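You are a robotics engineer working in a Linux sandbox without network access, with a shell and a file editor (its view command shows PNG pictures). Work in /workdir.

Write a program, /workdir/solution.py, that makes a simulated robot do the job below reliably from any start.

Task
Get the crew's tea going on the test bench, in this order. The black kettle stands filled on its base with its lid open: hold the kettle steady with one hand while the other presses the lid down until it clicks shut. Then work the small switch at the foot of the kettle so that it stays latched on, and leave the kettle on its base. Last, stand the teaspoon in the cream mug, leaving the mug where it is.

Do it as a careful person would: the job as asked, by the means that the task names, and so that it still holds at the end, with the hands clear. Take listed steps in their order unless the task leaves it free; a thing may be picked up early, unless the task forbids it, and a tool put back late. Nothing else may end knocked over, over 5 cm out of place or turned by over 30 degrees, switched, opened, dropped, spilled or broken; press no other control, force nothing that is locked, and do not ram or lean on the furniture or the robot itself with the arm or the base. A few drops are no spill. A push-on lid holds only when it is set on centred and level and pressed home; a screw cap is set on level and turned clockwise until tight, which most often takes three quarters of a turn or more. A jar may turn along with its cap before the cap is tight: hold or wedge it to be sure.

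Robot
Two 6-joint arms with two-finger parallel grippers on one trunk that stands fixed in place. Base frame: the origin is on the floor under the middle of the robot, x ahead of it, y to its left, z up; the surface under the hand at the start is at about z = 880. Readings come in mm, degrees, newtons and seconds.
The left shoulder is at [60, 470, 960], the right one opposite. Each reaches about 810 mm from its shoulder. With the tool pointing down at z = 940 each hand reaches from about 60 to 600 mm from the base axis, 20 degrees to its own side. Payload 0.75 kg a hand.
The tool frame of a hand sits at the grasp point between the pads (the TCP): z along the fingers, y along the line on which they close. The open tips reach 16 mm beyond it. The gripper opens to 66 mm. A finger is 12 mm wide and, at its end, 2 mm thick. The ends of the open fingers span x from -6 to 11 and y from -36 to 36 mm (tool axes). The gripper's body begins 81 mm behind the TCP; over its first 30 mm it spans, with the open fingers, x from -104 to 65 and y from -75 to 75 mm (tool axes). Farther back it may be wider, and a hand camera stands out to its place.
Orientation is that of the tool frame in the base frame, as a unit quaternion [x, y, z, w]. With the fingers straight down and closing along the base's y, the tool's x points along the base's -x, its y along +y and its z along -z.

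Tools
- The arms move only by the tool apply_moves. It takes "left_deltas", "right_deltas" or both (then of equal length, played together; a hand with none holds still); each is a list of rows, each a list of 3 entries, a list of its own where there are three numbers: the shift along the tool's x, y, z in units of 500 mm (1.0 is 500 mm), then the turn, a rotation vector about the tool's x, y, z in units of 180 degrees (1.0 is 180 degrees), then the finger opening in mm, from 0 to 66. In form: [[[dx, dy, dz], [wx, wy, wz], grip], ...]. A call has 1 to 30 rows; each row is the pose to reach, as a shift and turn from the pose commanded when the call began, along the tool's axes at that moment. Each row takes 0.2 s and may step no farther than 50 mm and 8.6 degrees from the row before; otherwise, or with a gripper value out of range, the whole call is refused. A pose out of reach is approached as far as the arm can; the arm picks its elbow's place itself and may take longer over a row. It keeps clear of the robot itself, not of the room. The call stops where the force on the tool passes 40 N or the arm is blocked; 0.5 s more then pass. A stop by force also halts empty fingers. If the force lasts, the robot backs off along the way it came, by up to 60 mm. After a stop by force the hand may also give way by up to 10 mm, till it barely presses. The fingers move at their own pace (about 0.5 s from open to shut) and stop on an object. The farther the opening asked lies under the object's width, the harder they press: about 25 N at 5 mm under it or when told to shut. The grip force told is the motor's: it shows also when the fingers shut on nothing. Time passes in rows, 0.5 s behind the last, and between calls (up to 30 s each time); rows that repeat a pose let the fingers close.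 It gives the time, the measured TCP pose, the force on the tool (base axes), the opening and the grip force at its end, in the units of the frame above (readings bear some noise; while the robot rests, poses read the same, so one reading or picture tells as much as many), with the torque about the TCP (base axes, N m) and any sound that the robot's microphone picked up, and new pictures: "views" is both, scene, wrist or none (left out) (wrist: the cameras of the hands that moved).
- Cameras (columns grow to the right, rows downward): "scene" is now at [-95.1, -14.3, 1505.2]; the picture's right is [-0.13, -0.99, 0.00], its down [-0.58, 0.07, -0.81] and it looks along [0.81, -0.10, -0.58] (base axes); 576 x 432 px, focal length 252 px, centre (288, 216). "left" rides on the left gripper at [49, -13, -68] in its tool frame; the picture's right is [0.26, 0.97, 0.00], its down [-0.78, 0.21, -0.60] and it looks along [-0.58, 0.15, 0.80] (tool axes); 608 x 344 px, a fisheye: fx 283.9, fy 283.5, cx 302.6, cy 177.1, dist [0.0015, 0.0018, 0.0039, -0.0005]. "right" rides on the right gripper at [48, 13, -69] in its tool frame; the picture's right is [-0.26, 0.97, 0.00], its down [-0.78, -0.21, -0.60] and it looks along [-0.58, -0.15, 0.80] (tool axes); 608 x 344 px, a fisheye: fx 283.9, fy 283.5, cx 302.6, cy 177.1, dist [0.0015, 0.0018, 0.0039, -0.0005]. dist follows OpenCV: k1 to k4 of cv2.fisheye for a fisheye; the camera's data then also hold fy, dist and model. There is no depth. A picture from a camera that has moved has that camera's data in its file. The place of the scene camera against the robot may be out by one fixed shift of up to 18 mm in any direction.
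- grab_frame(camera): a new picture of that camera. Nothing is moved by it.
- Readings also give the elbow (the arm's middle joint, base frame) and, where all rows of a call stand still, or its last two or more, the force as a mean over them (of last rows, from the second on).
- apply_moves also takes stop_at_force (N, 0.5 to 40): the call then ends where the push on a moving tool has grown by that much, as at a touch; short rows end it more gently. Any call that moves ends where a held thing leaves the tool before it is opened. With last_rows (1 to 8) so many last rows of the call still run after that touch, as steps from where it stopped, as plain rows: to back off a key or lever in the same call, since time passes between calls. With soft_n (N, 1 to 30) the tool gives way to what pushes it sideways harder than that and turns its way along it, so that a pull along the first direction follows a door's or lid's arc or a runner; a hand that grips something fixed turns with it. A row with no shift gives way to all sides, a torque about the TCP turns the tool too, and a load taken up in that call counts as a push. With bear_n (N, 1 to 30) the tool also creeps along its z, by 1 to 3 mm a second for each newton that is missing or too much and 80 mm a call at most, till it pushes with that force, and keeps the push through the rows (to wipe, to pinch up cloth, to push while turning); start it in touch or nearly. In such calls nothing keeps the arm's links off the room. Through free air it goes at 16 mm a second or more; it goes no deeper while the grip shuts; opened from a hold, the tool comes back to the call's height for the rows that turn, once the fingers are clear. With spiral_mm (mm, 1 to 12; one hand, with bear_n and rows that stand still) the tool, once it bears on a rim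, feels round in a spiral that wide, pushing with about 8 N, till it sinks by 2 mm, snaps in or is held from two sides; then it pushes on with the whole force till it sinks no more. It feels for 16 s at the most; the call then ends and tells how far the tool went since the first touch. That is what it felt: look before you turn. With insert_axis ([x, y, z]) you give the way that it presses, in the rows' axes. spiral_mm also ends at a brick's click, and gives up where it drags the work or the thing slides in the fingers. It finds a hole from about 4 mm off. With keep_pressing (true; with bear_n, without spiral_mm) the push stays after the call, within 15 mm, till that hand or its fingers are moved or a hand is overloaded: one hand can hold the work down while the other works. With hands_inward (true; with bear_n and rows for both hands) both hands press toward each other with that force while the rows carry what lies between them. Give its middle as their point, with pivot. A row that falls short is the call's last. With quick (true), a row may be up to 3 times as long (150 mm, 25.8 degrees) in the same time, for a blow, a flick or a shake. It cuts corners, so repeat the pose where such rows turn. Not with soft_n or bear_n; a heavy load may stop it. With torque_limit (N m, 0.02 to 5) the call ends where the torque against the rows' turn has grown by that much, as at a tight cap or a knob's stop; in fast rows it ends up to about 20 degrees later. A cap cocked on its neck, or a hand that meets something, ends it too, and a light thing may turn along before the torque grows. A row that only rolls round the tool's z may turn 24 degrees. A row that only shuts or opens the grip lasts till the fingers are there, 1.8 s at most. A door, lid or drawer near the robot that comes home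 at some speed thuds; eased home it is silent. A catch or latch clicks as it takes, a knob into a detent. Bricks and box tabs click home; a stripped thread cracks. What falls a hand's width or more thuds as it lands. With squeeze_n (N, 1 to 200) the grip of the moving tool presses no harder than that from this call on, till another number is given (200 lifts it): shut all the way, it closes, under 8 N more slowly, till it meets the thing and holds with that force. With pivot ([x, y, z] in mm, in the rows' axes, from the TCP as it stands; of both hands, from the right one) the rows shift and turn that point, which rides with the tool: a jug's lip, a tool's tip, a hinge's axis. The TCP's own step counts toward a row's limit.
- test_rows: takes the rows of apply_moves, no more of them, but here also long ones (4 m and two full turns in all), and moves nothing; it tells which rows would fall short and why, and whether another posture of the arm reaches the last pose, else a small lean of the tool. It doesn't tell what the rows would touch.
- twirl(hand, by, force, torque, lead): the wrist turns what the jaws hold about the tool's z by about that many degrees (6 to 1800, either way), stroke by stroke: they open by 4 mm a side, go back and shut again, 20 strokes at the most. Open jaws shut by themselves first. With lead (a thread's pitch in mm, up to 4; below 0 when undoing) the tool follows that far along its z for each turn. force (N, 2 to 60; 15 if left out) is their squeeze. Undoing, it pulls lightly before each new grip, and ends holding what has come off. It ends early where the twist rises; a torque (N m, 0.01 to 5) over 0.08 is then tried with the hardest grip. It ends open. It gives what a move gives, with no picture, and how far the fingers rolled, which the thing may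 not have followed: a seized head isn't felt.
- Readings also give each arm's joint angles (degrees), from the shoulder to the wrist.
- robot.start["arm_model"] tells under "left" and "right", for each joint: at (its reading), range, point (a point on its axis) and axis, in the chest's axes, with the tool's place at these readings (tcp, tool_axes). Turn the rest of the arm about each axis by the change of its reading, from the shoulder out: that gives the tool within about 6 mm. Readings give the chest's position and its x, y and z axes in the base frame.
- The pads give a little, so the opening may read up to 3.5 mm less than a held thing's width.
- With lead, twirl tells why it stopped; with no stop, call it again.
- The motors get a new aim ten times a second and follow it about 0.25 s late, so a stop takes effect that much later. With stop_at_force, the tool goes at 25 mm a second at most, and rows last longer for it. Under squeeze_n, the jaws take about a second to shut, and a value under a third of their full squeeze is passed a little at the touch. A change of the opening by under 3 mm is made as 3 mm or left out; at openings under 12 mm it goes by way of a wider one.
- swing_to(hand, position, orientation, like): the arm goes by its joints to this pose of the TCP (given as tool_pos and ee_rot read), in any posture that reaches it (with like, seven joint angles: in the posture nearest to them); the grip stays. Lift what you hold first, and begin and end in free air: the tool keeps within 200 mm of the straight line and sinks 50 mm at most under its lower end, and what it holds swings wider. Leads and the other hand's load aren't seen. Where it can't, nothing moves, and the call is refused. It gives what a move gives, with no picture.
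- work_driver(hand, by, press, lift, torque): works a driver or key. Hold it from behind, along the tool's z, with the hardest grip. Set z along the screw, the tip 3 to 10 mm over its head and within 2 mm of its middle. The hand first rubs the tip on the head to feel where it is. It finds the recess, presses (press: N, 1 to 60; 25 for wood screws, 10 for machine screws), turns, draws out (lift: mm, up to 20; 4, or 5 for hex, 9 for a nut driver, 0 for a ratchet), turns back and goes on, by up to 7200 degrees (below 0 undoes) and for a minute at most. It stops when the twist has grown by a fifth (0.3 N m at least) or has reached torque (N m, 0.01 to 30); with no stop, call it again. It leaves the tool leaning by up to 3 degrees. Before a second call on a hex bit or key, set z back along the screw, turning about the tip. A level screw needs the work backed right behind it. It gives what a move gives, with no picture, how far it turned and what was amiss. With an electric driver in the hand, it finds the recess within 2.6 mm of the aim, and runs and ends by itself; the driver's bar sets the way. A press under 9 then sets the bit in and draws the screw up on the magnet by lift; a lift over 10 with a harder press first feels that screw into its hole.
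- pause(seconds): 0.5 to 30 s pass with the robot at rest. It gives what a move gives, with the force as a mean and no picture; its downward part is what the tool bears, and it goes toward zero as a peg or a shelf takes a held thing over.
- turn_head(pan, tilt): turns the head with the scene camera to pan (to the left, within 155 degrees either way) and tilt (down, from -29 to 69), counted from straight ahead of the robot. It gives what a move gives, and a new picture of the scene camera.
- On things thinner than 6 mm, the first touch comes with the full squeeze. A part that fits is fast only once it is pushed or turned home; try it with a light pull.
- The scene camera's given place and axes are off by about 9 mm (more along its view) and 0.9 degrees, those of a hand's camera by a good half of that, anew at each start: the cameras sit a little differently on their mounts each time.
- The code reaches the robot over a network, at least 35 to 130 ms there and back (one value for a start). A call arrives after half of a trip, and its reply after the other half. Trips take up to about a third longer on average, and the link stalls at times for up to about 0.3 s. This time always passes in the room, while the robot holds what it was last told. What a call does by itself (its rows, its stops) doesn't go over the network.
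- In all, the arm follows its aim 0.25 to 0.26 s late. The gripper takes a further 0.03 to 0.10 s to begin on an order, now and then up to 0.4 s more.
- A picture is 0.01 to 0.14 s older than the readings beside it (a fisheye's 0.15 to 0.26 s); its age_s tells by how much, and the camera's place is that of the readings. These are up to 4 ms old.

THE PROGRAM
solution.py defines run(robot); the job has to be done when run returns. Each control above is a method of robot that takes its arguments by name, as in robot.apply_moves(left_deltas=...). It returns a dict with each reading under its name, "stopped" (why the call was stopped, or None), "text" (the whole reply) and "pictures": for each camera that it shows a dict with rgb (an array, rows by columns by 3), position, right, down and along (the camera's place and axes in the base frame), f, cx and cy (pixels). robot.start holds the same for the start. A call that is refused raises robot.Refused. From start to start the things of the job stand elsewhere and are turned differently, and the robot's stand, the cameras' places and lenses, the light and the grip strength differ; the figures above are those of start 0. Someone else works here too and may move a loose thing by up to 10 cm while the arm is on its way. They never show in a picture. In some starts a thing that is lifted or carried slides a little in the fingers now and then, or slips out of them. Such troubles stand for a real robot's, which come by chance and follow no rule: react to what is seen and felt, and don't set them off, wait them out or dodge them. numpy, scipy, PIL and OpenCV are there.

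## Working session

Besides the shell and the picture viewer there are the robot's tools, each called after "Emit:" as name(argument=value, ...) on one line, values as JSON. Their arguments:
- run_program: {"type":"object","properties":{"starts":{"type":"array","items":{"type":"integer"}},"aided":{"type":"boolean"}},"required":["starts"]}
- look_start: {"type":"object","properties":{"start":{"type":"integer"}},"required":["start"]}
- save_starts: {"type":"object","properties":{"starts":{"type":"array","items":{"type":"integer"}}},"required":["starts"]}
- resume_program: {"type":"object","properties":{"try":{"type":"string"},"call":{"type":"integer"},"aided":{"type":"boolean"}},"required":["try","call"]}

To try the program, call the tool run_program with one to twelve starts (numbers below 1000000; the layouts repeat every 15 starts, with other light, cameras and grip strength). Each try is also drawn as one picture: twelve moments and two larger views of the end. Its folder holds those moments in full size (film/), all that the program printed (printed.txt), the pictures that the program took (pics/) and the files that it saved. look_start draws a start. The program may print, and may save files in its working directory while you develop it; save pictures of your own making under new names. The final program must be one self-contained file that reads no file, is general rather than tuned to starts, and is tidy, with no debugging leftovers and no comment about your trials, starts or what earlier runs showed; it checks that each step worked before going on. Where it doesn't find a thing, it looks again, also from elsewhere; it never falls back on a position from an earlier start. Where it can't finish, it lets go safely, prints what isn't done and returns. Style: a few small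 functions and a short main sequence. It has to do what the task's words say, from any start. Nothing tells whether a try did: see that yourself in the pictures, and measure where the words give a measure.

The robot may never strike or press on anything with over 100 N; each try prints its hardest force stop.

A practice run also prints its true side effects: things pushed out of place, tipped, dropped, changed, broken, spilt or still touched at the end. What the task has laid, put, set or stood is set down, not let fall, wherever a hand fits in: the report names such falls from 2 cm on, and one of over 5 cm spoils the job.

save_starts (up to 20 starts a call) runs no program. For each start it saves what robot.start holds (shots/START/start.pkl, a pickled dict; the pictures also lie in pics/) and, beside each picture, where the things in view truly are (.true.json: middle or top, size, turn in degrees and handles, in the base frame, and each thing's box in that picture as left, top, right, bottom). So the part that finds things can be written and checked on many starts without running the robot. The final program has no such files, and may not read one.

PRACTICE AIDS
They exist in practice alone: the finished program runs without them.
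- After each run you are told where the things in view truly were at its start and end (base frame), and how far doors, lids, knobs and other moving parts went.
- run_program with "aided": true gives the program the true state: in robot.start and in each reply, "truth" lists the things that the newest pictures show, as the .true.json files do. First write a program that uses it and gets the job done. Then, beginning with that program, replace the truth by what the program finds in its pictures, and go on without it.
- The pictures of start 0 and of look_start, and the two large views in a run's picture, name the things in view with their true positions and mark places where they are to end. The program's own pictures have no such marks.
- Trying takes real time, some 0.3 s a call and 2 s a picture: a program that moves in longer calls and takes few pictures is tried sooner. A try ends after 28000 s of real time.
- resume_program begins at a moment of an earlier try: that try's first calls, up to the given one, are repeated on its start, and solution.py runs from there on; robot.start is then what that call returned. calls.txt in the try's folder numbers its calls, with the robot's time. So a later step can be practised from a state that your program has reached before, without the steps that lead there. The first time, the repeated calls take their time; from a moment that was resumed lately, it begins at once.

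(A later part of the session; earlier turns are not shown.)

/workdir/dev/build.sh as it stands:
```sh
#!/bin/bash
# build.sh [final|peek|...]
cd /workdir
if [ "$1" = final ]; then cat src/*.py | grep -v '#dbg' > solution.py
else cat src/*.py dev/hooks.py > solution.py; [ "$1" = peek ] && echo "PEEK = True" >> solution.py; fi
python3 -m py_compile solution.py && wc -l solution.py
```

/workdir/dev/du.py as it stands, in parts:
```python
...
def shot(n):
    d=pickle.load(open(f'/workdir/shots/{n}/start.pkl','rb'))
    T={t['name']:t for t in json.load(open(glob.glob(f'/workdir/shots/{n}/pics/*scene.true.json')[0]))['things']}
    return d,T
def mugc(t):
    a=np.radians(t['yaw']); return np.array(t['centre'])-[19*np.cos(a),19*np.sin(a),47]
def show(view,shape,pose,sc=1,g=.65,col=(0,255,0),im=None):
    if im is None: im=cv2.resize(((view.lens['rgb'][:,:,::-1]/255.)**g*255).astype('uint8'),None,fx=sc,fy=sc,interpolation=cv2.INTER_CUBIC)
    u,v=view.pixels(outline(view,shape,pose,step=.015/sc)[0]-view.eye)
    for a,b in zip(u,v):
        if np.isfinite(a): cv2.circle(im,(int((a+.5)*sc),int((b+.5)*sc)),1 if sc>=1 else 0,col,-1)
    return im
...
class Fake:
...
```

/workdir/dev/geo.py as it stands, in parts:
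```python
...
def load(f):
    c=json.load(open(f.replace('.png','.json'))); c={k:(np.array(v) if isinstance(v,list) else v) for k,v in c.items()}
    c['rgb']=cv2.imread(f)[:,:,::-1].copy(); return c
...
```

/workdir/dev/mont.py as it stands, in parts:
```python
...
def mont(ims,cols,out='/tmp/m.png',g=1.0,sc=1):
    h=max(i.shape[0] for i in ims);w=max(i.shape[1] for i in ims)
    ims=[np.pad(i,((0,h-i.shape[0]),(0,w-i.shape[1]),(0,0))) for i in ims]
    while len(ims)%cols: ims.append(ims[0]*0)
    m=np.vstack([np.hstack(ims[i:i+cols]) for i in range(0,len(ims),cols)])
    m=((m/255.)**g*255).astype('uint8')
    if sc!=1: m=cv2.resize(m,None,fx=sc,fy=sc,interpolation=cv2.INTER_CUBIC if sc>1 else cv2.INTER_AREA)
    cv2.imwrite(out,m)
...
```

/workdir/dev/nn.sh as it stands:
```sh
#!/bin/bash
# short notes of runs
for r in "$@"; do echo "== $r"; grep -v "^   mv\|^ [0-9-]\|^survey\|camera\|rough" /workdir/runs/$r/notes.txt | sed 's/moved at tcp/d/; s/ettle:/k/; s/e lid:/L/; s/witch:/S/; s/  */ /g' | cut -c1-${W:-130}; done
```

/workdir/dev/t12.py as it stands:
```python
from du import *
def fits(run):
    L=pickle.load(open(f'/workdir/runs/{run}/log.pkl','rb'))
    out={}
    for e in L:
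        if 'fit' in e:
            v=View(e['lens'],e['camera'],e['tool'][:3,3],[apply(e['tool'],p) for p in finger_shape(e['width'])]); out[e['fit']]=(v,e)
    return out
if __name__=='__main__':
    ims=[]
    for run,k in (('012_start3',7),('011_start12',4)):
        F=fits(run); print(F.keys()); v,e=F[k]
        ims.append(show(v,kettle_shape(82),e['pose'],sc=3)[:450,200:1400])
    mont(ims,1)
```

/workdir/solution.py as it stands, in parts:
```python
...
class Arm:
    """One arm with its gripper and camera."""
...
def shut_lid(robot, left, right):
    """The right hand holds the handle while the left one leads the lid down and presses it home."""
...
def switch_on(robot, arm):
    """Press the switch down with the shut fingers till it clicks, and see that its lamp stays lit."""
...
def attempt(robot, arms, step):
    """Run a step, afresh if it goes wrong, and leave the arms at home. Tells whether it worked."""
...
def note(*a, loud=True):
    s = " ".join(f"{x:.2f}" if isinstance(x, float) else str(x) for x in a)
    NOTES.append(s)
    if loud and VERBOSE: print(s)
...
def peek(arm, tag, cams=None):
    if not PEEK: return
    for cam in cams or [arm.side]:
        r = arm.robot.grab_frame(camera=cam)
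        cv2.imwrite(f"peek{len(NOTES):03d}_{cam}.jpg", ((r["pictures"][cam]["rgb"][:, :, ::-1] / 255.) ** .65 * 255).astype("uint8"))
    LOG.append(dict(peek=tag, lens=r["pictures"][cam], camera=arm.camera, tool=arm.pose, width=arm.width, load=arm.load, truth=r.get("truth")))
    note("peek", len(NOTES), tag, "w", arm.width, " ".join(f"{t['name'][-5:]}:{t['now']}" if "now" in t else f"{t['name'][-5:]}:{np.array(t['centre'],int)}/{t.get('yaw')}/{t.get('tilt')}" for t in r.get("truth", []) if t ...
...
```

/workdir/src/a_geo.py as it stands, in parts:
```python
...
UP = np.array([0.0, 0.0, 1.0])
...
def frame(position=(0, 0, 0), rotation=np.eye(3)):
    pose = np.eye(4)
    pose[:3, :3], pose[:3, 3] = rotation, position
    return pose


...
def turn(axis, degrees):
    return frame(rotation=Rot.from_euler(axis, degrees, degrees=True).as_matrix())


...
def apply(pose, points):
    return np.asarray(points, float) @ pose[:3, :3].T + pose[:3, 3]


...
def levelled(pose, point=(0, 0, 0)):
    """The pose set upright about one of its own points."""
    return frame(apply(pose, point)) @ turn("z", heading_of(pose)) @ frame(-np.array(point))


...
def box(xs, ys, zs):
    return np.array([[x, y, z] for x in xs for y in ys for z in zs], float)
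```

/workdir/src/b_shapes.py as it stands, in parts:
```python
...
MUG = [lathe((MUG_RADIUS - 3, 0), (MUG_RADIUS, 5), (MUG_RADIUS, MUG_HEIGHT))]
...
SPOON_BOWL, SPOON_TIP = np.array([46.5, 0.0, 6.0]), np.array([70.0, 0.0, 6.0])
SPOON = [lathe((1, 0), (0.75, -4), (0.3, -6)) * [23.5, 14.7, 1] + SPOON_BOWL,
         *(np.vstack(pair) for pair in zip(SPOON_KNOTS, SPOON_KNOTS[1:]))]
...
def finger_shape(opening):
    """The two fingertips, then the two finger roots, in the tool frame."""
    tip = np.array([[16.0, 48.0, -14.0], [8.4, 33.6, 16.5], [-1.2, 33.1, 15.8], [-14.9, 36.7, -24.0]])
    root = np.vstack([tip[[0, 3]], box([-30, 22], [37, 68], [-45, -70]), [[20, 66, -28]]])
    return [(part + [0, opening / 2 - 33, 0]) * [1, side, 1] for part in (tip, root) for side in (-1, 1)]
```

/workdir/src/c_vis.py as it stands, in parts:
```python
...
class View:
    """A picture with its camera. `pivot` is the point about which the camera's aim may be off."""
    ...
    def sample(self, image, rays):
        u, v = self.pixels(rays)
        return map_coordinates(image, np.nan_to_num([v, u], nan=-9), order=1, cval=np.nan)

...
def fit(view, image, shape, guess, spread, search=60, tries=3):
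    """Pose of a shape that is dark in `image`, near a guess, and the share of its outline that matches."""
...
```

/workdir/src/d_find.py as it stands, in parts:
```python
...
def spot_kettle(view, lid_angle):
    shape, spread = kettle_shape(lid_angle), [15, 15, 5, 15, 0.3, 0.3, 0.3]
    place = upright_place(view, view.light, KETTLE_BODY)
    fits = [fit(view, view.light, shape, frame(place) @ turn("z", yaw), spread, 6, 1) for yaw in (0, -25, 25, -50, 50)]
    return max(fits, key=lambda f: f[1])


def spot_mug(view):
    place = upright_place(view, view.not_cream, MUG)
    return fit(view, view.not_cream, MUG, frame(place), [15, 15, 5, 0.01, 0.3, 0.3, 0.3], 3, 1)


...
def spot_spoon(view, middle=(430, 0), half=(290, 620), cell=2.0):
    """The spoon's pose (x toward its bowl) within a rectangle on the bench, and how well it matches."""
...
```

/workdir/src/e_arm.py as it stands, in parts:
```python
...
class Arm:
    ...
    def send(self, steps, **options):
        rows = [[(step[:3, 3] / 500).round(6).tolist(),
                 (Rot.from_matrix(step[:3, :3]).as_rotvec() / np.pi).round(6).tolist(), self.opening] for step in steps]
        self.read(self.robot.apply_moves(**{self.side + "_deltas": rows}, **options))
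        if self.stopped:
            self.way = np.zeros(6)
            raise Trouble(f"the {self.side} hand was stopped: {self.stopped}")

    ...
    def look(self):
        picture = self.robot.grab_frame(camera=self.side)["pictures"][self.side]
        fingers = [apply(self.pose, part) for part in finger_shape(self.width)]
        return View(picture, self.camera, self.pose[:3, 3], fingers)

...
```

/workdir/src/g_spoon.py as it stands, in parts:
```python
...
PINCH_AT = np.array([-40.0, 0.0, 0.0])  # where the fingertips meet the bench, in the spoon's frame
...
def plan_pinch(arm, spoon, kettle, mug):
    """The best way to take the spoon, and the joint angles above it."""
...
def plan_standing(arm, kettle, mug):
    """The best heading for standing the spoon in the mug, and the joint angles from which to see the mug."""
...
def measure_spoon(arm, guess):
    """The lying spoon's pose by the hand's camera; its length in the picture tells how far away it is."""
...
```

```bash
cd /workdir; for s in 16 22 23 19 27 17; do echo == $s; grep "TROUBLE\|peek.*\(gripped\|touched\|pinched\|lifted\|over mug\|in mug\|released\)\|!!.*stop" runs/015_start$s/notes.txt | sed 's/ettle:.* e lid:/L/; s/witch:/S/; s/  */ /g; s/mug:.*//' | cut -c1-90; done; grep -B5 -A1 "!! right.*stopped" runs/015_start16/notes.txt runs/015_start27/notes.txt -h | cut -c1-140
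```

```text
== 16
peek 16 gripped w 23.50 L82.0 S0.0 spoon:[ 293 -183 887]/59.0/0 
 !! right 120.80 None stopped in row 5 (right hand): the force on the tool passed its limi
TROUBLE the right hand was stopped: stopped in row 5 (right hand): the force on the tool p
peek 122 touched w 34.10 L-0.0 S14.0 spoon:[ 293 -183 887]/59.0/0 
peek 123 pinched w 7.20 L-0.0 S14.0 spoon:[ 290 -181 887]/60.0/3 
peek 127 lifted w 7.20 L-0.0 S14.0 spoon:[ 292 -183 1026]/60.0/3 
peek 134 over mug w 7.00 L-0.0 S14.0 spoon:[ 431 -115 1087]/-82.0/86 
peek 136 in mug w 6.70 L-0.0 S14.0 spoon:[ 430 -114 960]/-86.0/85 
peek 137 released w 29.80 L-0.0 S14.0 spoon:[436 -97 952]/-102.0/69 
== 22
peek 16 gripped w 23.50 L82.0 S0.0 spoon:[362 -87 887]/-160.0/0 
peek 64 touched w 34.00 L-0.0 S14.0 spoon:[362 -87 887]/-160.0/0 
TROUBLE the spoon is not between the fingers
peek 87 touched w 33.50 L-0.0 S14.0 spoon:[362 -87 887]/-160.0/0 
peek 88 pinched w 7.60 L-0.0 S14.0 spoon:[359 -81 887]/-159.0/7 
peek 92 lifted w 7.30 L-0.0 S14.0 spoon:[ 360 -84 1027]/-161.0/6 
peek 99 over mug w 7.30 L-0.0 S14.0 spoon:[ 395 -233 1070]/-141.0/78 
peek 101 in mug w 1.40 L-0.0 S14.0 spoon:[ 394 -228 955]/-170.0/91 
peek 102 released w 30.50 L-0.0 S14.0 spoon:[ 418 -254 945]/157.0/109 
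== 23
peek 16 gripped w 23.70 L82.0 S0.0 spoon:[ 317 -212 887]/-111.0/0 
peek 70 touched w 33.60 L-0.0 S14.0 spoon:[ 317 -212 887]/-111.0/0 
peek 71 pinched w 7.40 L-0.0 S14.0 spoon:[ 312 -210 887]/-110.0/1 
peek 75 lifted w 7.40 L-0.0 S14.0 spoon:[ 313 -211 1023]/-112.0/1 
peek 82 over mug w 7.40 L-0.0 S14.0 spoon:[ 485 -205 1085]/-101.0/76 
peek 84 in mug w 7.40 L-0.0 S14.0 spoon:[ 482 -202 961]/-101.0/77 
peek 85 released w 30.40 L-0.0 S14.0 spoon:[ 484 -195 952]/-101.0/71 
== 19
peek 16 gripped w 23.20 L82.0 S0.0 spoon:[ 310 -215 887]/-70.0/0 
peek 76 touched w 33.00 L-0.0 S14.0 spoon:[ 310 -215 887]/-70.0/0 
peek 77 pinched w 6.80 L-0.0 S14.0 spoon:[ 315 -213 887]/-71.0/18 
peek 81 lifted w 6.80 L-0.0 S14.0 spoon:[ 313 -213 1022]/-69.0/17 
peek 88 over mug w 6.50 L-0.0 S14.0 spoon:[ 424 -117 1090]/-88.0/81 
peek 90 in mug w 6.50 L-0.0 S14.0 spoon:[ 430 -122 965]/-87.0/82 
peek 91 released w 29.50 L-0.0 S14.0 spoon:[ 428 -104 950]/-86.0/72 
== 27
peek 16 gripped w 23.40 L82.0 S0.0 spoon:[ 274 -247 887]/-62.0/0 
 !! right 126.50 None stopped in row 5 (right hand): the force on the tool passed its limi
TROUBLE the right hand was stopped: stopped in row 5 (right hand): the force on the tool p
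peek 100 touched w 33.70 L-0.0 S14.0 spoon:[ 274 -247 887]/-62.0/0 
peek 101 pinched w 7.60 L-0.0 S14.0 spoon:[ 275 -246 887]/-61.0/5 
peek 105 lifted w 7.60 L-0.0 S14.0 spoon:[ 274 -247 1026]/-62.0/5 
peek 112 over mug w 7.60 L-0.0 S14.0 spoon:[ 502 -142 1082]/-90.0/80 
peek 114 in mug w 7.60 L-0.0 S14.0 spoon:[ 500 -139 959]/-89.0/81 
peek 115 released w 30.40 L-0.0 S14.0 spoon:[ 501 -133 954]/-93.0/76 
== 17
peek 17 gripped w 23.60 L82.0 S0.0 spoon:[ 356 -170 887]/-34.0/0 
peek 82 touched w 35.30 L-0.0 S14.0 spoon:[ 356 -170 887]/-34.0/0 
peek 83 pinched w 7.60 L-0.0 S14.0 spoon:[ 357 -168 887]/-35.0/0 
peek 87 lifted w 7.60 L-0.0 S14.0 spoon:[ 357 -167 1022]/-36.0/1 
peek 94 over mug w 7.60 L-0.0 S14.0 spoon:[ 487 -240 1082]/-91.0/78 
peek 96 in mug w 7.60 L-0.0 S14.0 spoon:[ 487 -238 958]/-91.0/79 
peek 97 released w 30.40 L-0.0 S14.0 spoon:[ 488 -228 953]/-93.0/71 
   mv r t 113.80 [ 261.8 -239.4  967.5] err [-0.1 -0.2 -0.9] 0.50 f [1.2 0.5 7.5] w 65.80 q [ 48. -13. 123.   2.  60. -11.]
fit 8 r [ 294.6 -188.   875.7] [ 1.3  0.4 58.5] moved at tcp [ 10.9  12.6 -21.6] 0.88
  rough 0.61 [ 273.3 -226.6  880. ] [ 273.7 -222.1  875.5]
   mv r t 117.30 [ 277.5 -218.3  913.3] err [ 0.9 -1.   0.6] 0.30 f [ 0.5 -0.1  6.8] w 33.80 q [ 48.  -4. 124.   2.  50. -11.]
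   mv r t 119.30 [ 277.1 -216.1  896.2] err [0.5 1.2 3.5] 0.40 f [ 1.7 -2.7 20.5] w 33.60 q [ 48.  -2. 126.   3.  46. -12.]
  !! right 120.80 None stopped in row 5 (right hand): the force on the tool passed its limit at 50 N (the readings are from after the stop);
TROUBLE the right hand was stopped: stopped in row 5 (right hand): the force on the tool passed its limit at 50 N (the readings are from aft
--
fit 8 r [ 263.8 -235.9  881.4] [  0.4   3.  -64. ] moved at tcp [ 4.8 -9.7 -2.5] 0.91
  rough 0.70 [ 244.6 -196.5  880. ] [ 246.3 -200.   883.2]
   mv r t 121.20 [ 250.5 -204.5  921.7] err [1.7 0.5 1.2] 0.20 f [-0.1  2.8  6.8] w 33.70 q [ 59.   3. 114.  -9.  68. 127.]
   mv r t 123.50 [ 249.9 -205.9  899.6] err [ 1.1 -0.9 -0.9] 0.30 f [1.3 2.3 5.5] w 33.70 q [ 60.   5. 116.  -9.  64. 128.]
   mv r t 124.90 [ 249.8 -205.2  896.7] err [ 1.  -0.2  4.2] 0.50 f [ 0.2 -1.9 15.3] w 33.00 q [ 60.   6. 116. -10.  64. 129.]
  !! right 126.50 None stopped in row 5 (right hand): the force on the tool passed its limit at 45 N (the readings are from after the stop);
TROUBLE the right hand was stopped: stopped in row 5 (right hand): the force on the tool passed its limit at 45 N (the readings are from aft
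```

```bash
cd /workdir; sed -n '41,200p' runs/015_start22/notes.txt | sed 's/ettle:/k/; s/e lid:/L/; s/witch:/S/; s/  */ /g; s/moved at tcp/d/' | cut -c1-150; ls runs/015_start22/film
```

```text
 mv r t 84.10 [261.8 83. 932.5] err [0.7 0.9 0.9] 0.20 f [0. 4.9 6.6] w 0.00 q [ 78. 35. 69. -30. 57. 158.]
 mv r t 85.30 [262.3 83. 927.5] err [ 1.2 0.9 -0.1] 0.40 f [1.5 5.6 7.5] w 0.00 q [ 78. 36. 69. -30. 57. 159.]
 !! right 86.50 click None
 mv r t 86.50 [261.6 82. 922.4] err [ 0.5 -0.1 -1.2] 0.10 f [ 3.2 19.5 6.2] w 0.00 q [ 78. 35. 70. -30. 56. 159.]
 mv r t 88.10 [238.7 68.8 961.3] err [-1.3 -1.5 -8. ] 0.90 f [ 5.5 23.5 0. ] w 0.00 q [ 80. 30. 71. -29. 61. 158.]
peek 45 after switch w 65.90 k[365 121 994]/-90.0/0 L-0.0 S14.0 spoon:[362 -87 887]/-160.0/0 mug:[ 394 -253 927]/-168.0/0
lamp 0.56
 mv r t 91.80 [ 232. -57.6 1113. ] err [-0.5 -2.2 6.6] 0.80 f [ 4.2 15.4 6.1] w 65.90 q [ 71. -8. 98. -11. 50. 123.]
 mv r t 95.00 [ 197.1 -114.1 1189.8] err [-0.7 -0.7 1.3] 0.10 f [ 1.5 0.6 -9.4] w 65.90 q [ 74. -18. 93. -11. 66. 124.]
 mv r t 96.00 [ 196.9 -114.2 1190.3] err [-0.2 -0.1 0.5] 0.10 f [ 2.3 1. -8.5] w 65.90 q [ 74. -18. 93. -11. 66. 124.]
survey kettle [394.3 145.3 882.4] -2 0.91
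survey mug [ 440.1 -263.6 882.9] 0 0.93
survey spoon [388. -98. 880.] -160 0.66
 0 0 -100 88
 0 -14 -100 165
 0 14 -100 210
fit 7 r [355.3 -78.8 894.8] [ 0.3 1.6 -163.7] d [-32.1 14.1 15. ] 0.89
 rough 0.72 [386.5 -67. 880. ] [393.7 -67.6 895.1]
 mv r t 120.40 [385.4 -72.4 960.6] err [-0.1 -2.4 -5.5] 1.20 f [18.9 21.7 4. ] w 65.90 q [ 51. 34. 58. 0. 88. -145.]
fit 8 r [354. -82.8 889.1] [ -1.8 4.3 -164.5] d [ 0.7 -7.6 -6.7] 0.83
 rough 0.71 [385.7 -73.8 880. ] [392.6 -72.2 888.4]
 mv r t 123.50 [384. -73.4 924.8] err [-0.4 1.1 0.4] 0.20 f [15.5 17.9 2.5] w 34.00 q [ 51. 34. 66. -0. 80. -145.]
 mv r t 126.10 [386.1 -73.4 910.1] err [1.7 1.1 5.7] 0.90 f [3.4 4.6 7.2] w 34.00 q [ 51. 34. 68. -0. 76. -145.]
 mv r t 127.10 [386.5 -73.8 909.8] err [2.1 0.7 5.4] 1.10 f [ -9.3 -10.2 -1.8] w 34.00 q [ 51. 34. 69. -0. 76. -145.]
peek 64 touched w 34.00 k[365 121 994]/-90.0/0 L-0.0 S14.0 spoon:[362 -87 887]/-160.0/0 mug:[ 394 -253 927]/-168.0/0
TROUBLE the spoon is not between the fingers
 mv r t 131.90 [ 387.2 -73.6 1008.1] err [ 1.9 1.1 -2.1] 0.20 f [-12.5 -14.7 -9.4] w 65.90 q [ 51. 33. 52. -0. 94. -145.]
 mv r t 133.50 [ 386.8 -74.5 1086.8] err [ -0.4 -0.9 -63.2] 0.60 f [-16.9 -20. -12.7] w 65.90 q [ 51. 41. 22. -0. 116. -145.]
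survey kettle [394.4 145.3 882. ] -2 0.91
survey mug [ 439.7 -263.6 883.1] 0 0.93
survey spoon [388. -98. 880.] -160 0.65
 0 0 -100 88
 0 -14 -100 164
 0 14 -100 213
fit 9 r [354.4 -79.4 893.9] [ 0.5 2.4 -164. ] d [-33.3 11.6 14.1] 0.88
 rough 0.72 [384.5 -69. 880. ] [392.8 -68.4 894.3]
 mv r t 160.70 [383.5 -70.5 956.2] err [-1.1 0.2 -9.1] 1.20 f [18.3 22.1 4.6] w 65.90 q [ 51. 34. 59. 0. 88. -145.]
 mv r t 161.70 [384.5 -71.5 964.7] err [-0.1 -0.8 -0.6] 0.30 f [14.8 16. 1.6] w 65.90 q [ 51. 33. 59. -0. 88. -145.]
fit 10 r [366.1 -80.4 897.8] [ -4.1 3.7 -163.7] d [15.5 -3.5 2. ] 0.85
 rough 0.71 [384.8 -74.4 880. ] [404.4 -69.2 896.1]
 mv r t 164.80 [395.7 -70.3 941.1] err [-0.6 1.3 9. ] 1.10 f [2.6 4.5 7.4] w 34.00 q [ 50. 35. 61. 0. 83. -147.]
 mv r t 165.80 [396.5 -73. 932.9] err [ 0.2 -1.4 0.8] 0.20 f [3.6 4.9 7.1] w 34.00 q [ 50. 35. 62. -0. 83. -147.]
 mv r t 167.80 [397.9 -70.8 910. ] err [ 1.6 0.8 -2.1] 0.40 f [-0.9 -1.4 4.8] w 34.00 q [ 50. 37. 63. 0. 80. -146.]
 mv r t 169.30 [396.1 -71.2 901.8] err [-0.2 0.4 -2.3] 0.30 f [16.2 17.6 1. ] w 34.00 q [ 50. 37. 65. -0. 78. -146.]
 mv r t 170.50 [395.7 -71.5 898.9] err [-0.6 0.1 2.8] 0.50 f [13.6 16.8 7.3] w 33.50 q [ 50. 37. 66. -0. 77. -147.]
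 mv r t 172.50 [395.7 -71.2 898.6] err [-0.6 0.4 10.5] 0.80 f [ 1.4 2.4 19.1] w 33.20 q [ 50. 37. 66. 0. 76. -147.]
 mv r t 173.50 [395.7 -71.5 898.7] err [ -0.6 0.1 -13.4] 0.80 f [10.1 12.1 13.9] w 33.50 q [ 50. 36. 67. 0. 76. -147.]
peek 87 touched w 33.50 k[365 121 994]/-90.0/0 L-0.0 S14.0 spoon:[362 -87 887]/-160.0/0 mug:[ 394 -253 927]/-168.0/0
peek 88 pinched w 7.60 k[365 121 994]/-90.0/0 L-0.0 S14.0 spoon:[359 -81 887]/-159.0/7 mug:[ 394 -253 927]/-168.0/0
 mv r t 176.80 [394.6 -70.2 921.7] err [ 0.9 -2.5 -6.5] 1.40 f [-1.2 -0.7 -9. ] w 7.30 q [ 50. 36. 62. 0. 81. -146.]
peek 90 raised w 7.30 k[365 121 994]/-90.0/0 L-0.0 S14.0 spoon:[361 -84 911]/-160.0/6 mug:[ 394 -253 927]/-168.0/0
 mv r t 178.70 [ 394.5 -73. 1037.7] err [-0.1 -2.8 6. ] 1.00 f [-20.1 -24. -13.3] w 7.30 q [ 50. 36. 41. 0. 103. -147.]
peek 92 lifted w 7.30 k[365 121 994]/-90.0/0 L-0.0 S14.0 spoon:[ 360 -84 1027]/-161.0/6 mug:[ 394 -253 927]/-168.0/0
standing plans [(78, 15), (83, 0), (83, 75), (84, 90)]
fit 11 r [ 397. -241. 886.4] [1.2 1.2 0.4] d [-37.4 16.9 7.6] 0.88
 mv r t 184.20 [ 317.5 -265.3 1121.3] err [ 2.5 -1.6 -0.1] 0.20 f [9.9 7.1 4.8] w 7.30 q [ 50. -25. 109. -21. 67. -142.]
fit 12 r [ 393. -239.4 879.2] [3.7 0.8 0.3] d [ -0.8 -13.2 -8.1] 0.97
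peek 97 sighted w 7.30 k[365 121 994]/-90.0/0 L-0.0 S14.0 spoon:[ 297 -273 1092]/-160.0/37 mug:[ 394 -253 927]/-168.0/0
 mv r t 188.50 [ 397.4 -242.4 1108.5] err [-0.1 2.2 -1.8] 0.60 f [1.2 0.4 6.5] w 7.30 q [ 50. -20. 132. -100. 34. -70.]
peek 99 over mug w 7.30 k[365 121 994]/-90.0/0 L-0.0 S14.0 spoon:[ 395 -233 1070]/-141.0/78 mug:[ 394 -253 927]/-168.0/0
 mv r t 192.30 [ 399.8 -243.3 994.5] err [2.3 1.3 9.2] 1.50 f [ 5.4 2.7 14.2] w 1.40 q [ 49. -3. 144. -133. 49. -28.]
peek 101 in mug w 1.40 k[365 121 994]/-90.0/0 L-0.0 S14.0 spoon:[ 394 -228 955]/-170.0/91 mug:[ 374 -244 930]/-171.0/17
peek 102 released w 30.50 k[365 121 994]/-90.0/0 L-0.0 S14.0 spoon:[ 418 -254 945]/157.0/109 mug:[ 390 -252 927]/-170.0/0
 !! right 196.30 click None
 mv r t 196.30 [ 331.6 -262.9 1041.2] err [-0.5 -0.1 0.3] 0.70 f [10.2 12.1 -1.8] w 30.50 q [ 62. -24. 150. -108. 49. -51.]
peek 105 end w 65.90 k[365 121 994]/-90.0/0 L-0.0 S-0.0 spoon:[ 418 -254 945]/157.0/109 mug:[ 390 -252 927]/-170.0/0
 mv r t 200.50 [ 238.5 -289.5 1060.6] err [ 1.9 -0. -0.6] 0.20 f [ 4.1 11.5 -1.8] w 65.90 q [ 95. -39. 154. -84. 75. -66.]
 mv r t 202.10 [ 238. -286.6 1150.5] err [-0.5 2.9 0.5] 0.40 f [ 0.4 2.1 -9.6] w 65.90 q [ 94. -45. 139. -79. 78. -87.]
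00_0s.png
01_16s.png
02_37s.png
03_58s.png
04_75s.png
05_92s.png
06_104s.png
07_120s.png
08_143s.png
09_155s.png
10_183s.png
11_211s.png
```

View /workdir/runs/015_start22/film.png

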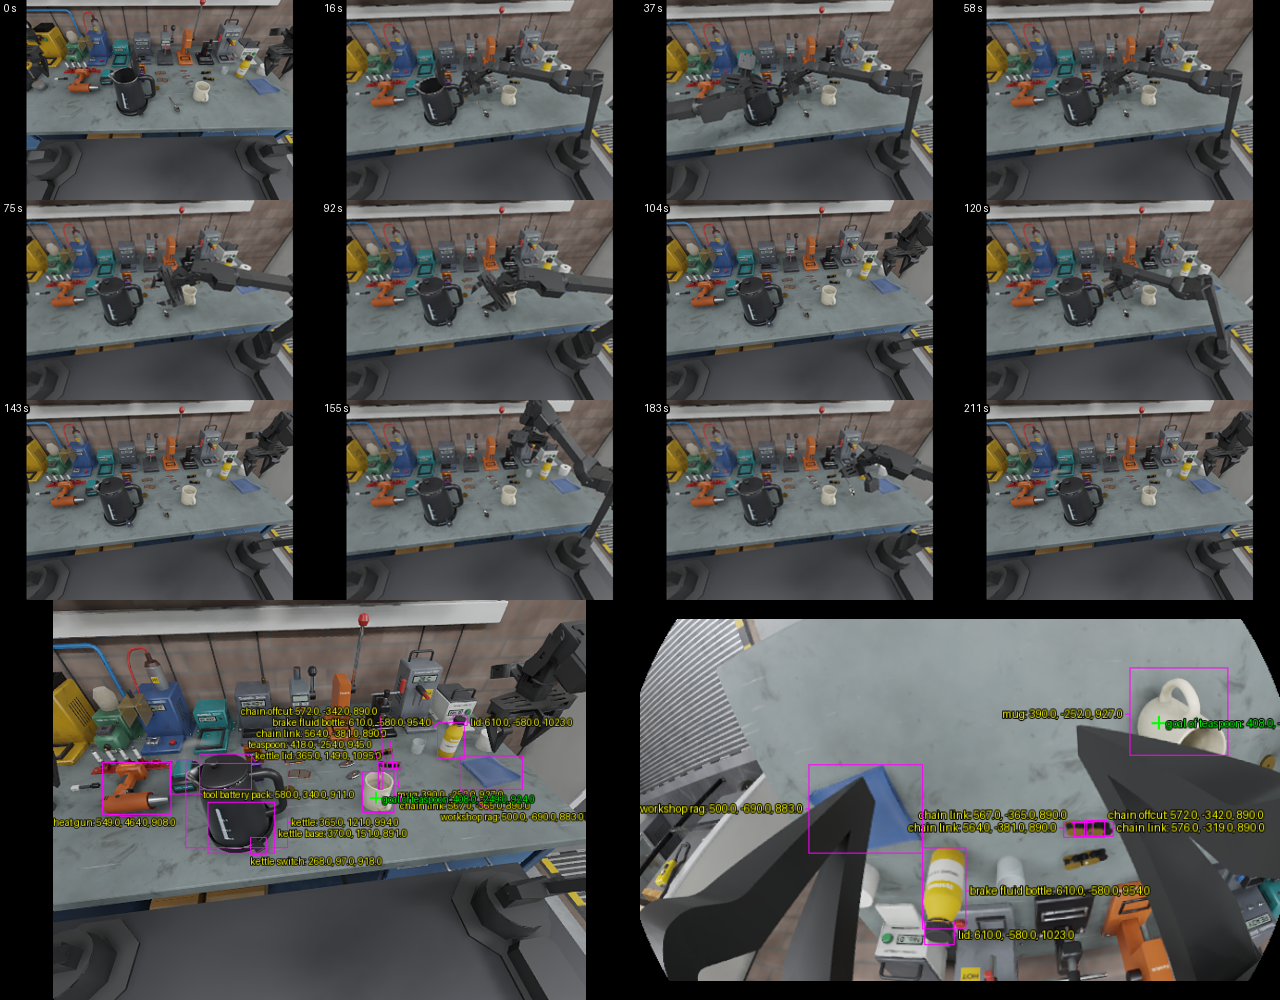

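```bash
cd /workdir; for s in 16 22 23 19 27 17; do echo $s $(grep "right.*click" runs/015_start$s/notes.txt | awk '{print $3}'); done; python3 - <<'E'
import pickle
L=pickle.load(open('/workdir/runs/015_start22/log.pkl','rb'))
print([(e['clock'],e['heard']) for e in L if e.get('heard')])
E
dev/build.sh peek; cat >> solution.py <<'E'
def _run(robot):
    left, right = Arm(robot, "left"), Arm(robot, "right")
    attempt(robot, (left, right), lambda: shut_lid(robot, left, right))
    def wait(n):
        for i in range(n):
            r = robot.pause(seconds=5)
            if r.get("heard"): note("heard", r["clock"], r["heard"])
    for k in range(2):
        attempt(robot, (left, right), lambda: switch_on(robot, right))
        wait(26 - 12 * k)
        peek(right, "waited", ["scene"])
E
```

```text
16 85.90
22 86.50 196.30
23 84.70
19 89.10
27 88.50
17 83.70
[(45.5, 'click'), (86.5, 'click'), (196.3, 'click')]
832 solution.py
```

Emit:
run_program(starts=[3], aided=true)

```text
start 3: the program ran to its end; ended at 353 s after 122 calls; force stops 0; side effects: none; picture: runs/016_start3/film.png
truly, at the start (base frame, mm): kettle middle [520.0, 19.0, 994.0], turned -90.0 degrees; kettle lid middle [521.0, -3.0, 1152.0], turned to 81.7 degrees (shut 0.0, open 82.0); kettle switch middle [423.0, -5.0, 918.0], turned to 0.0 degrees (shut 0.0, open 14.0); teaspoon middle [386.0, -207.0, 887.0], turned -64.0 degrees; mug middle [547.0, -329.0, 927.0], turned -82.0 degrees
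truly, at the end (base frame, mm): kettle middle [522.0, 19.0, 994.0], turned -89.0 degrees; kettle lid middle [522.0, 47.0, 1095.0], turned to -0.0 degrees (shut 0.0, open 82.0); kettle switch middle [426.0, -6.0, 918.0], turned to -0.0 degrees (shut 0.0, open 14.0); teaspoon middle [386.0, -207.0, 887.0], turned -64.0 degrees; mug middle [547.0, -329.0, 927.0], turned -82.0 degrees
truly, parts that move: kettle lid turns from 0 (shut) to 82 (open) degrees: 81.7 at the start, -0 to 81.9 on the way, -0 at the end; kettle switch turns from 0 (shut) to 14 (open) degrees: 0 at the start, 0 to 14 on the way, -0 at the end; chain link turns from -50 (shut) to 50 (open) degrees: -0 at the start, -0 to -0 on the way, -0 at the end; gauge power switch turns from 0 (shut) to 90 (open) degrees: 0 at the start, 0 to 0 on the way, 0 at the end
```

```bash
cd /workdir; W=70 dev/nn.sh 016_start3 | grep -v "^fit"
```

```text
== 016_start3
slant 2
peek 15 at knob w 50.00 k[521 19 994]/-89.0/0 L81.8 S0.0 spoon:[ 386 -
peek 16 gripped w 23.50 k[521 19 994]/-89.0/0 L81.9 S0.0 spoon:[ 386 -
 !! left 42.50 click None
peek 24 pressed w 23.50 k[522 19 994]/-89.0/0 L-0.0 S0.0 spoon:[ 386 -
lamp 0.02
 !! right 84.60 click None
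peek 44 after switch w 66.00 k[522 19 994]/-89.0/0 L-0.0 S14.0 spoon:[
lamp 0.49
heard 198.00 click
peek 50 waited w 66.00 k[522 19 994]/-89.0/0 L-0.0 S-0.0 spoon:[ 386 -
lamp 0.02
 !! right 262.50 click None
peek 66 after switch w 66.00 k[522 19 994]/-89.0/0 L-0.0 S14.0 spoon:[
lamp 0.46
 !! right 271.90 click None
peek 72 waited w 66.00 k[522 19 994]/-89.0/0 L-0.0 S-0.0 spoon:[ 386 -
```

```bash
cd /workdir; awk 'NR>47' runs/015_start17/calls.txt | cut -c1-60 | tr '\n' ';' | sed 's/apply_moves/mv/g; s/grab_frame/pic/g; s/  */ /g' ; echo; cd dev; python3 - <<'E'
from t12 import *
d,T=shot(17); v=View(d['pictures']['scene'])
def tm(n,f):
    t=time.process_time(); w=time.time(); r=f(); print(n,round(time.process_time()-t,2),round(time.time()-w,2)); return r
k=tm('kettle',lambda:spot_kettle(v,82))[0]; m=tm('mug',lambda:spot_mug(v))[0]; s=tm('spoon',lambda:spot_spoon(v))[0]
a=Arm(Fake(17),'right'); g,q=tm('pinch',lambda:plan_pinch(a,s,k,m)); a.load=np.linalg.inv(g); a.joints=q; tm('standing',lambda:plan_standing(a,k,m))
v,e=fits('015_start17')[8]; a.look=lambda:v; tm('measure',lambda:measure_spoon(a,e['guess']))
E
nproc
```

```text
48 83.7 s mv;49 85.2 s mv;50 86.4 s mv;51 86.5 s pic;52 86.5 s pic;53 88.9 s mv;54 89.6 s mv;55 92.0 s mv;56 92.9 s mv;57 97.3 s mv;58 98.3 s turn_head;59 100.1 s turn_head;60 101.3 s turn_head;61 107.4 s mv;62 107.4 s pic;63 109.8 s mv;64 109.8 s pic;65 111.7 s mv;66 112.8 s mv;67 115.0 s mv;68 116.1 s mv;69 117.7 s mv;70 118.6 s mv;71 118.6 s pic;72 119.6 s mv;73 119.6 s pic;74 121.8 s mv;75 121.8 s pic;76 123.6 s mv;77 123.7 s pic;78 129.0 s mv;79 129.1 s pic;80 130.2 s mv;81 130.2 s pic;82 130.4 s pic;83 133.1 s mv;84 133.1 s pic;85 136.9 s mv;86 136.9 s pic;87 137.8 s mv;88 137.9 s pic;89 140.7 s mv;90 141.6 s mv;91 141.7 s pic;92 142.4 s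 mv;93 144.8 s mv;94 145.9 s mv;95 151.9 s mv;
kettle 0.58 0.58
mug 0.13 0.13
spoon 1.94 1.95
pinch 0.1 0.1
standing 0.15 0.15
measure 0.76 0.76
2
```

```bash
cd /workdir/dev; cat > t19.py <<'E'
from t12 import *
def peeks(run):
    L=pickle.load(open(f'/workdir/runs/{run}/log.pkl','rb')); out={}; last=None
    for e in L:
        if 'fit' in e: last=e
        if 'peek' in e:
            v=View(e['lens'],e['camera'],e['tool'][:3,3],[apply(e['tool'],p) for p in finger_shape(e['width'])]); e['lastfit']=last; e['T']={t['name']:t for t in e['truth'] or []}; out[e['peek']]=(v,e)
    return out
if __name__=='__main__':
    ims=[]
    for run in ['014_start3']+[f'015_start{s}' for s in (16,22,23,19,27,17)]:
        v,e=peeks(run)['over mug']; hid=v.hiders; v.hiders=[]
        im=show(v,MUG,levelled(e['lastfit']['pose'],95*UP),sc=2,col=(0,0,255))
        for h in hid: im=show(v,[h],frame(),sc=2,im=im,col=(255,128,0))
        im=show(v,SPOON,e['tool']@e['load'],sc=2,im=im)
        ims.append(im[:,480:900])
    mont(ims,4,sc=.8)
E
python3 t19.py
```

```text
(no output)
```

View /tmp/m.png

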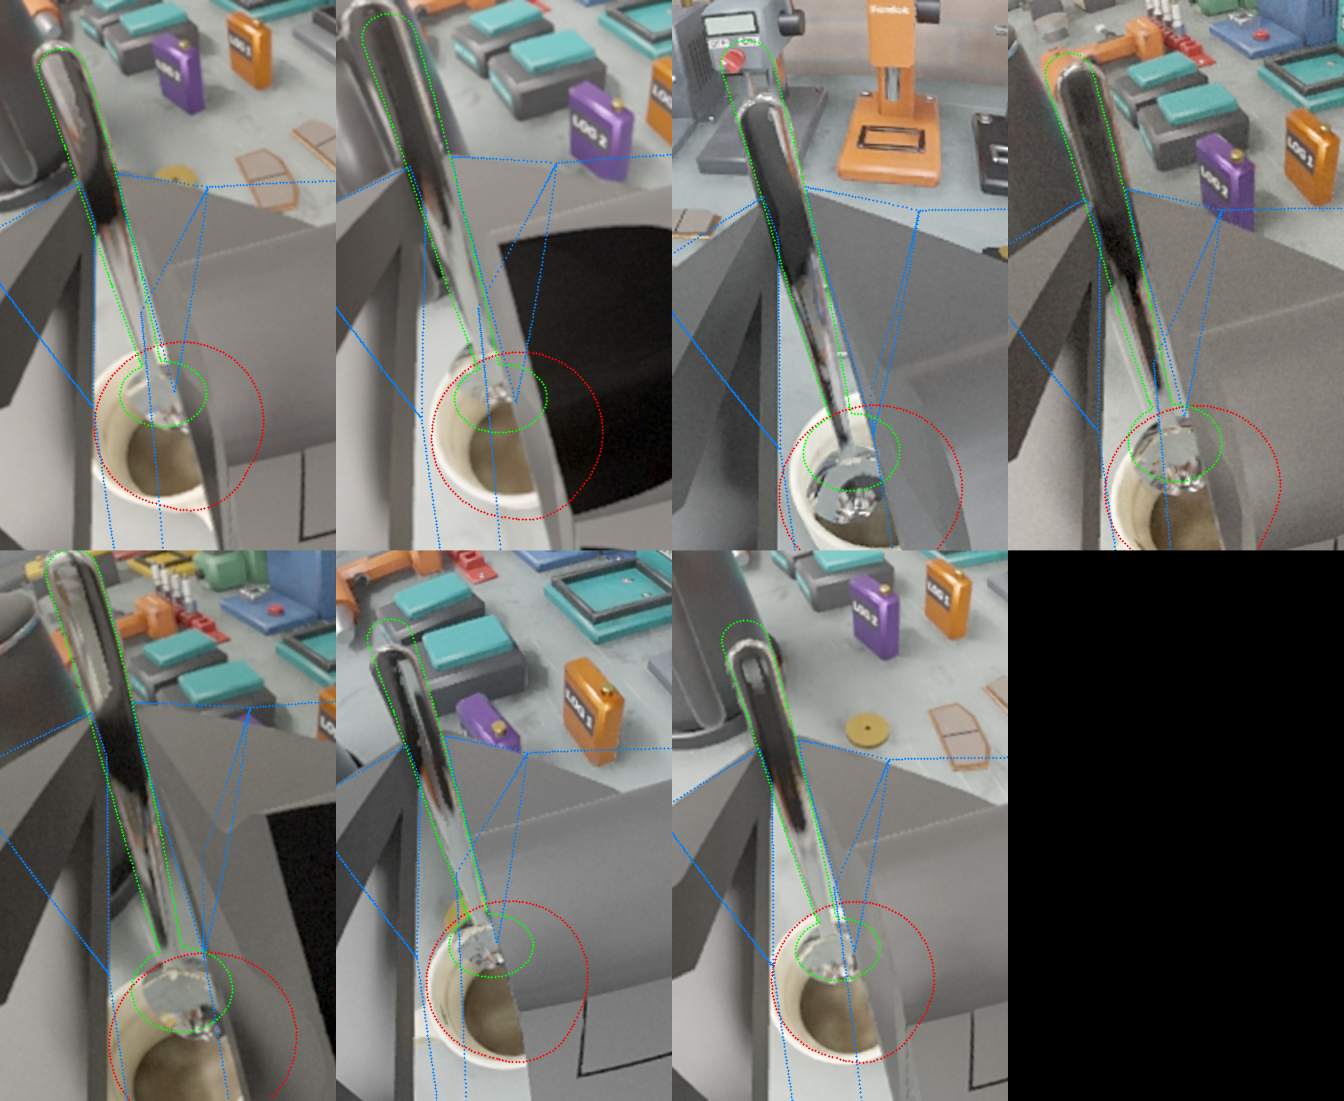

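```bash
cd /workdir/dev; python3 - <<'E'
from t19 import *
ims=[]
R=['014_start3']+[f'015_start{s}' for s in (16,22,23,19,27,17)]
for tag in ('lifted','sighted'):
    for run in R:
        v,e=peeks(run)[tag]
        ims.append(cv2.resize(v.lens['rgb'][:,:,::-1][:,255:400],None,fx=1.4,fy=1.4,interpolation=cv2.INTER_CUBIC))
mont(ims,7,g=.7)
E
```

```text
(no output)
```

View /tmp/m.png

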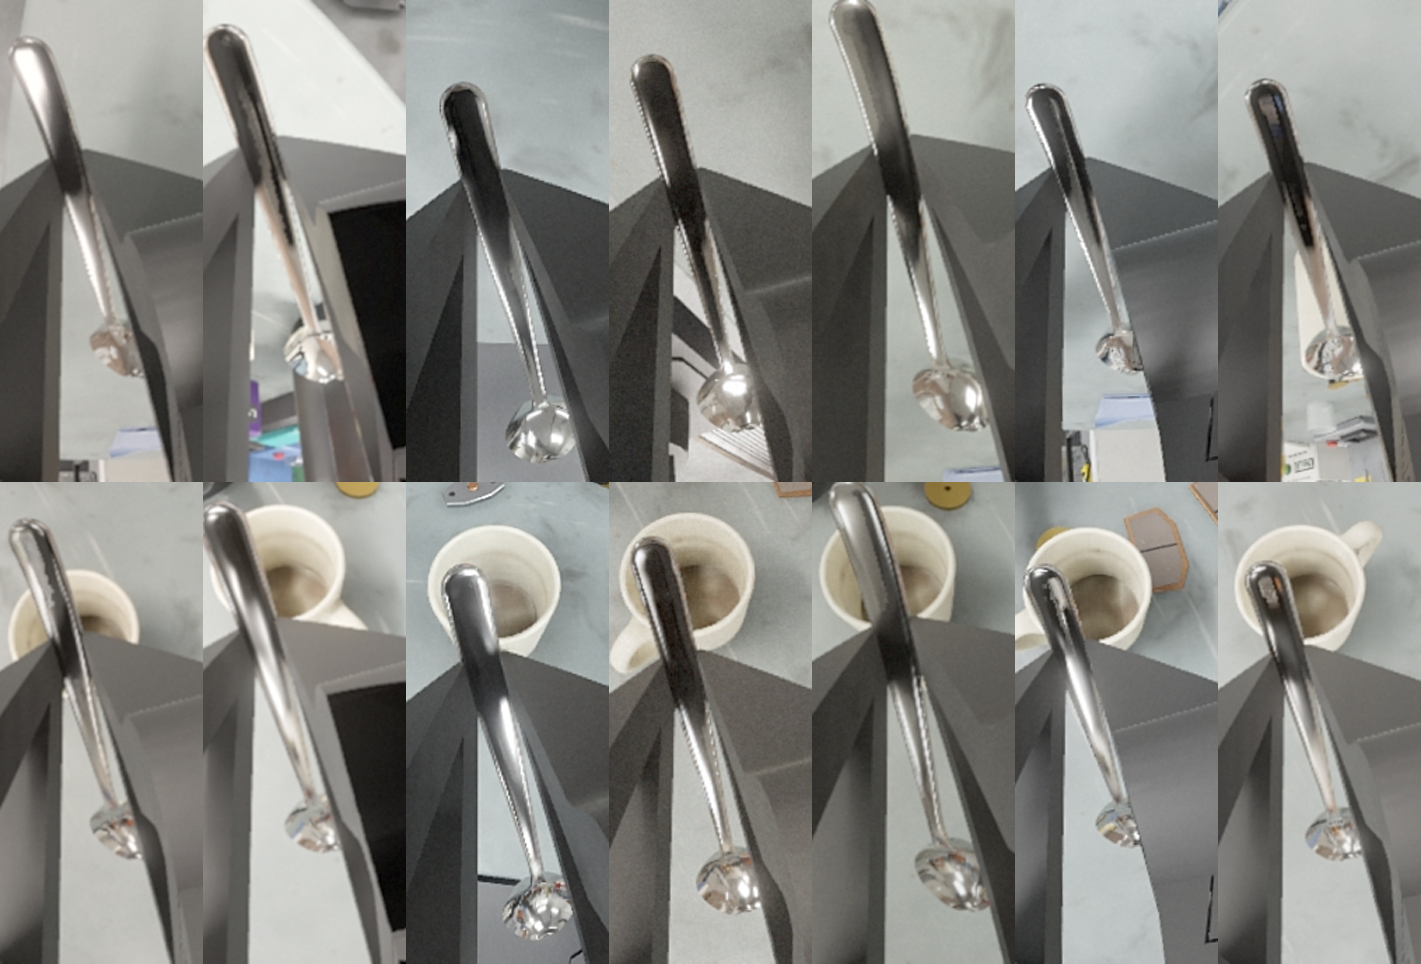

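```bash
cd /workdir; sed -i 's/box(\[-30, 22\], \[37, 68\], \[-45, -70\])/box([-26, 22], [42, 68], [-45, -70])/' src/b_shapes.py; cd dev; cat > t20.py <<'E'
from t19 import *
def bowl_search(view,tool,load):
    speckle=np.minimum(abs(cv2.Laplacian(cv2.GaussianBlur(view.colour[...,1],(0,0),1.0),cv2.CV_32F))/0.04,1)
    side=np.sign((np.linalg.inv(tool@load)@[*view.eye,1])[1])
    inside=SPOON_BOWL+box([-16,-8,0,8,16],[-9*side,-6*side,-3*side,0],[0])
    outside=np.vstack([SPOON_BOWL+box([36,42,48],[-9*side,-5*side,0],[0]), SPOON_BOWL+box([-36,-42],[-9*side],[0])])
    res=[]
    for pitch in range(-15,31):
        for yaw in (-4,-2,0,2,4):
            l=load@frame(PINCH_AT)@turn('y',pitch)@turn('z',yaw)@frame(-PINCH_AT)
            a,b=(np.nan_to_num(view.sample(speckle,apply(tool@l,p)-view.eye)).mean() for p in (inside,outside))
            res.append((a-b,pitch,yaw,l))
    return res,speckle
if __name__=='__main__':
  ims=[];ims2=[]
  for run in ['014_start3']+[f'015_start{s}' for s in (16,22,23,19,27,17)]:
    P=peeks(run); v,e=P['sighted']; res,sp=bowl_search(v,e['tool'],e['load']); b=max(res,key=lambda r:r[0])
    print(run,round(b[0],2),b[1:3],'far',round(max(r[0] for r in res if abs(r[1]-b[1])>9),2),end=' ')
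    v.hiders=[]; im=show(v,SPOON,e['tool']@b[3],sc=2); ims.append(np.hstack([im[250:,560:780]]))
    v,e=P['over mug']; g=levelled(e['lastfit']['pose'],95*UP); v.hiders=v.hiders+[apply(e['tool']@b[3],p) for p in SPOON]
    m,sh=fit(v,v.not_cream,MUG,g,[10,10,6,.01,1,1,1],search=18)
    tip=apply(e['tool']@b[3],SPOON_TIP); 
    t=e['T']['teaspoon']; a,ti=np.radians([t['yaw'],t['tilt']]); ttip=np.array(t['centre'])+70*np.array([np.cos(a)*np.cos(ti),np.sin(a)*np.cos(ti),-np.sin(ti)])-mugc(e['T']['mug'])
    print('mug',round(sh,2),'old',apply(np.linalg.inv(g),apply(e['tool']@e['load'],SPOON_TIP)),'load',apply(np.linalg.inv(g),tip),'both',apply(np.linalg.inv(m),tip),'true',ttip)
    im=show(v,MUG,m,sc=2); hid=v.hiders; v.hiders=[]
    for h in hid[:4]: im=show(v,[h],frame(),sc=2,im=im,col=(255,128,0))
    ims2.append(im[250:,560:780])
  mont(ims+ims2,7,sc=.9)
E
python3 t20.py
```

```text
014_start3 0.67 (-1, 0) far 0.31 mug 1.0 old [ -2.9  -8.2 125.2] load [ -3.4 -10.  125.7] both [  2.7 -11.9 124.6] true [  8.1 -13.8 132.9]
015_start16 0.71 (2, 0) far 0.35 mug 1.0 old [ -2.4  -7.5 133.6] load [ -1.4  -3.9 132.7] both [ -2.3 -10.3 133.3] true [ -2.2   0.5 137.2]
015_start22 0.86 (-7, -2) far 0.4 mug 0.6 old [ -8.7  -0.2 128.3] load [-21.9   0.2 132.7] both [-30.5   3.  132.1] true [-28.9   6.9 121.5]
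015_start23 0.75 (-4, 2) far 0.42 mug 0.25 old [ -2.1  -7.7 132.2] load [ -0.3 -15.8 134.6] both [ -0.8 -14.7 134.7] true [ -5.   -2.4 137.1]
015_start19 0.78 (-1, 2) far 0.5 mug 0.25 old [ -4.1  -5.7 130.6] load [ -0.8  -8.4 131.2] both [ -5.3 -12.2 130.3] true [ 11.7  -8.9 140.9]
015_start27 0.71 (2, -2) far 0.43 mug 0.8 old [ -1.8  -7.4 130.6] load [ -4.6  -2.8 129.7] both [ -2.1   1.9 129.8] true [  2.    6.2 133.1]
015_start17 0.74 (-2, 0) far 0.26 mug 1.0 old [ -3.   -7.8 130.6] load [ -3.9 -11.3 131.7] both [  0.5 -10.7 133.5] true [  0.7  -1.4 133.5]
```

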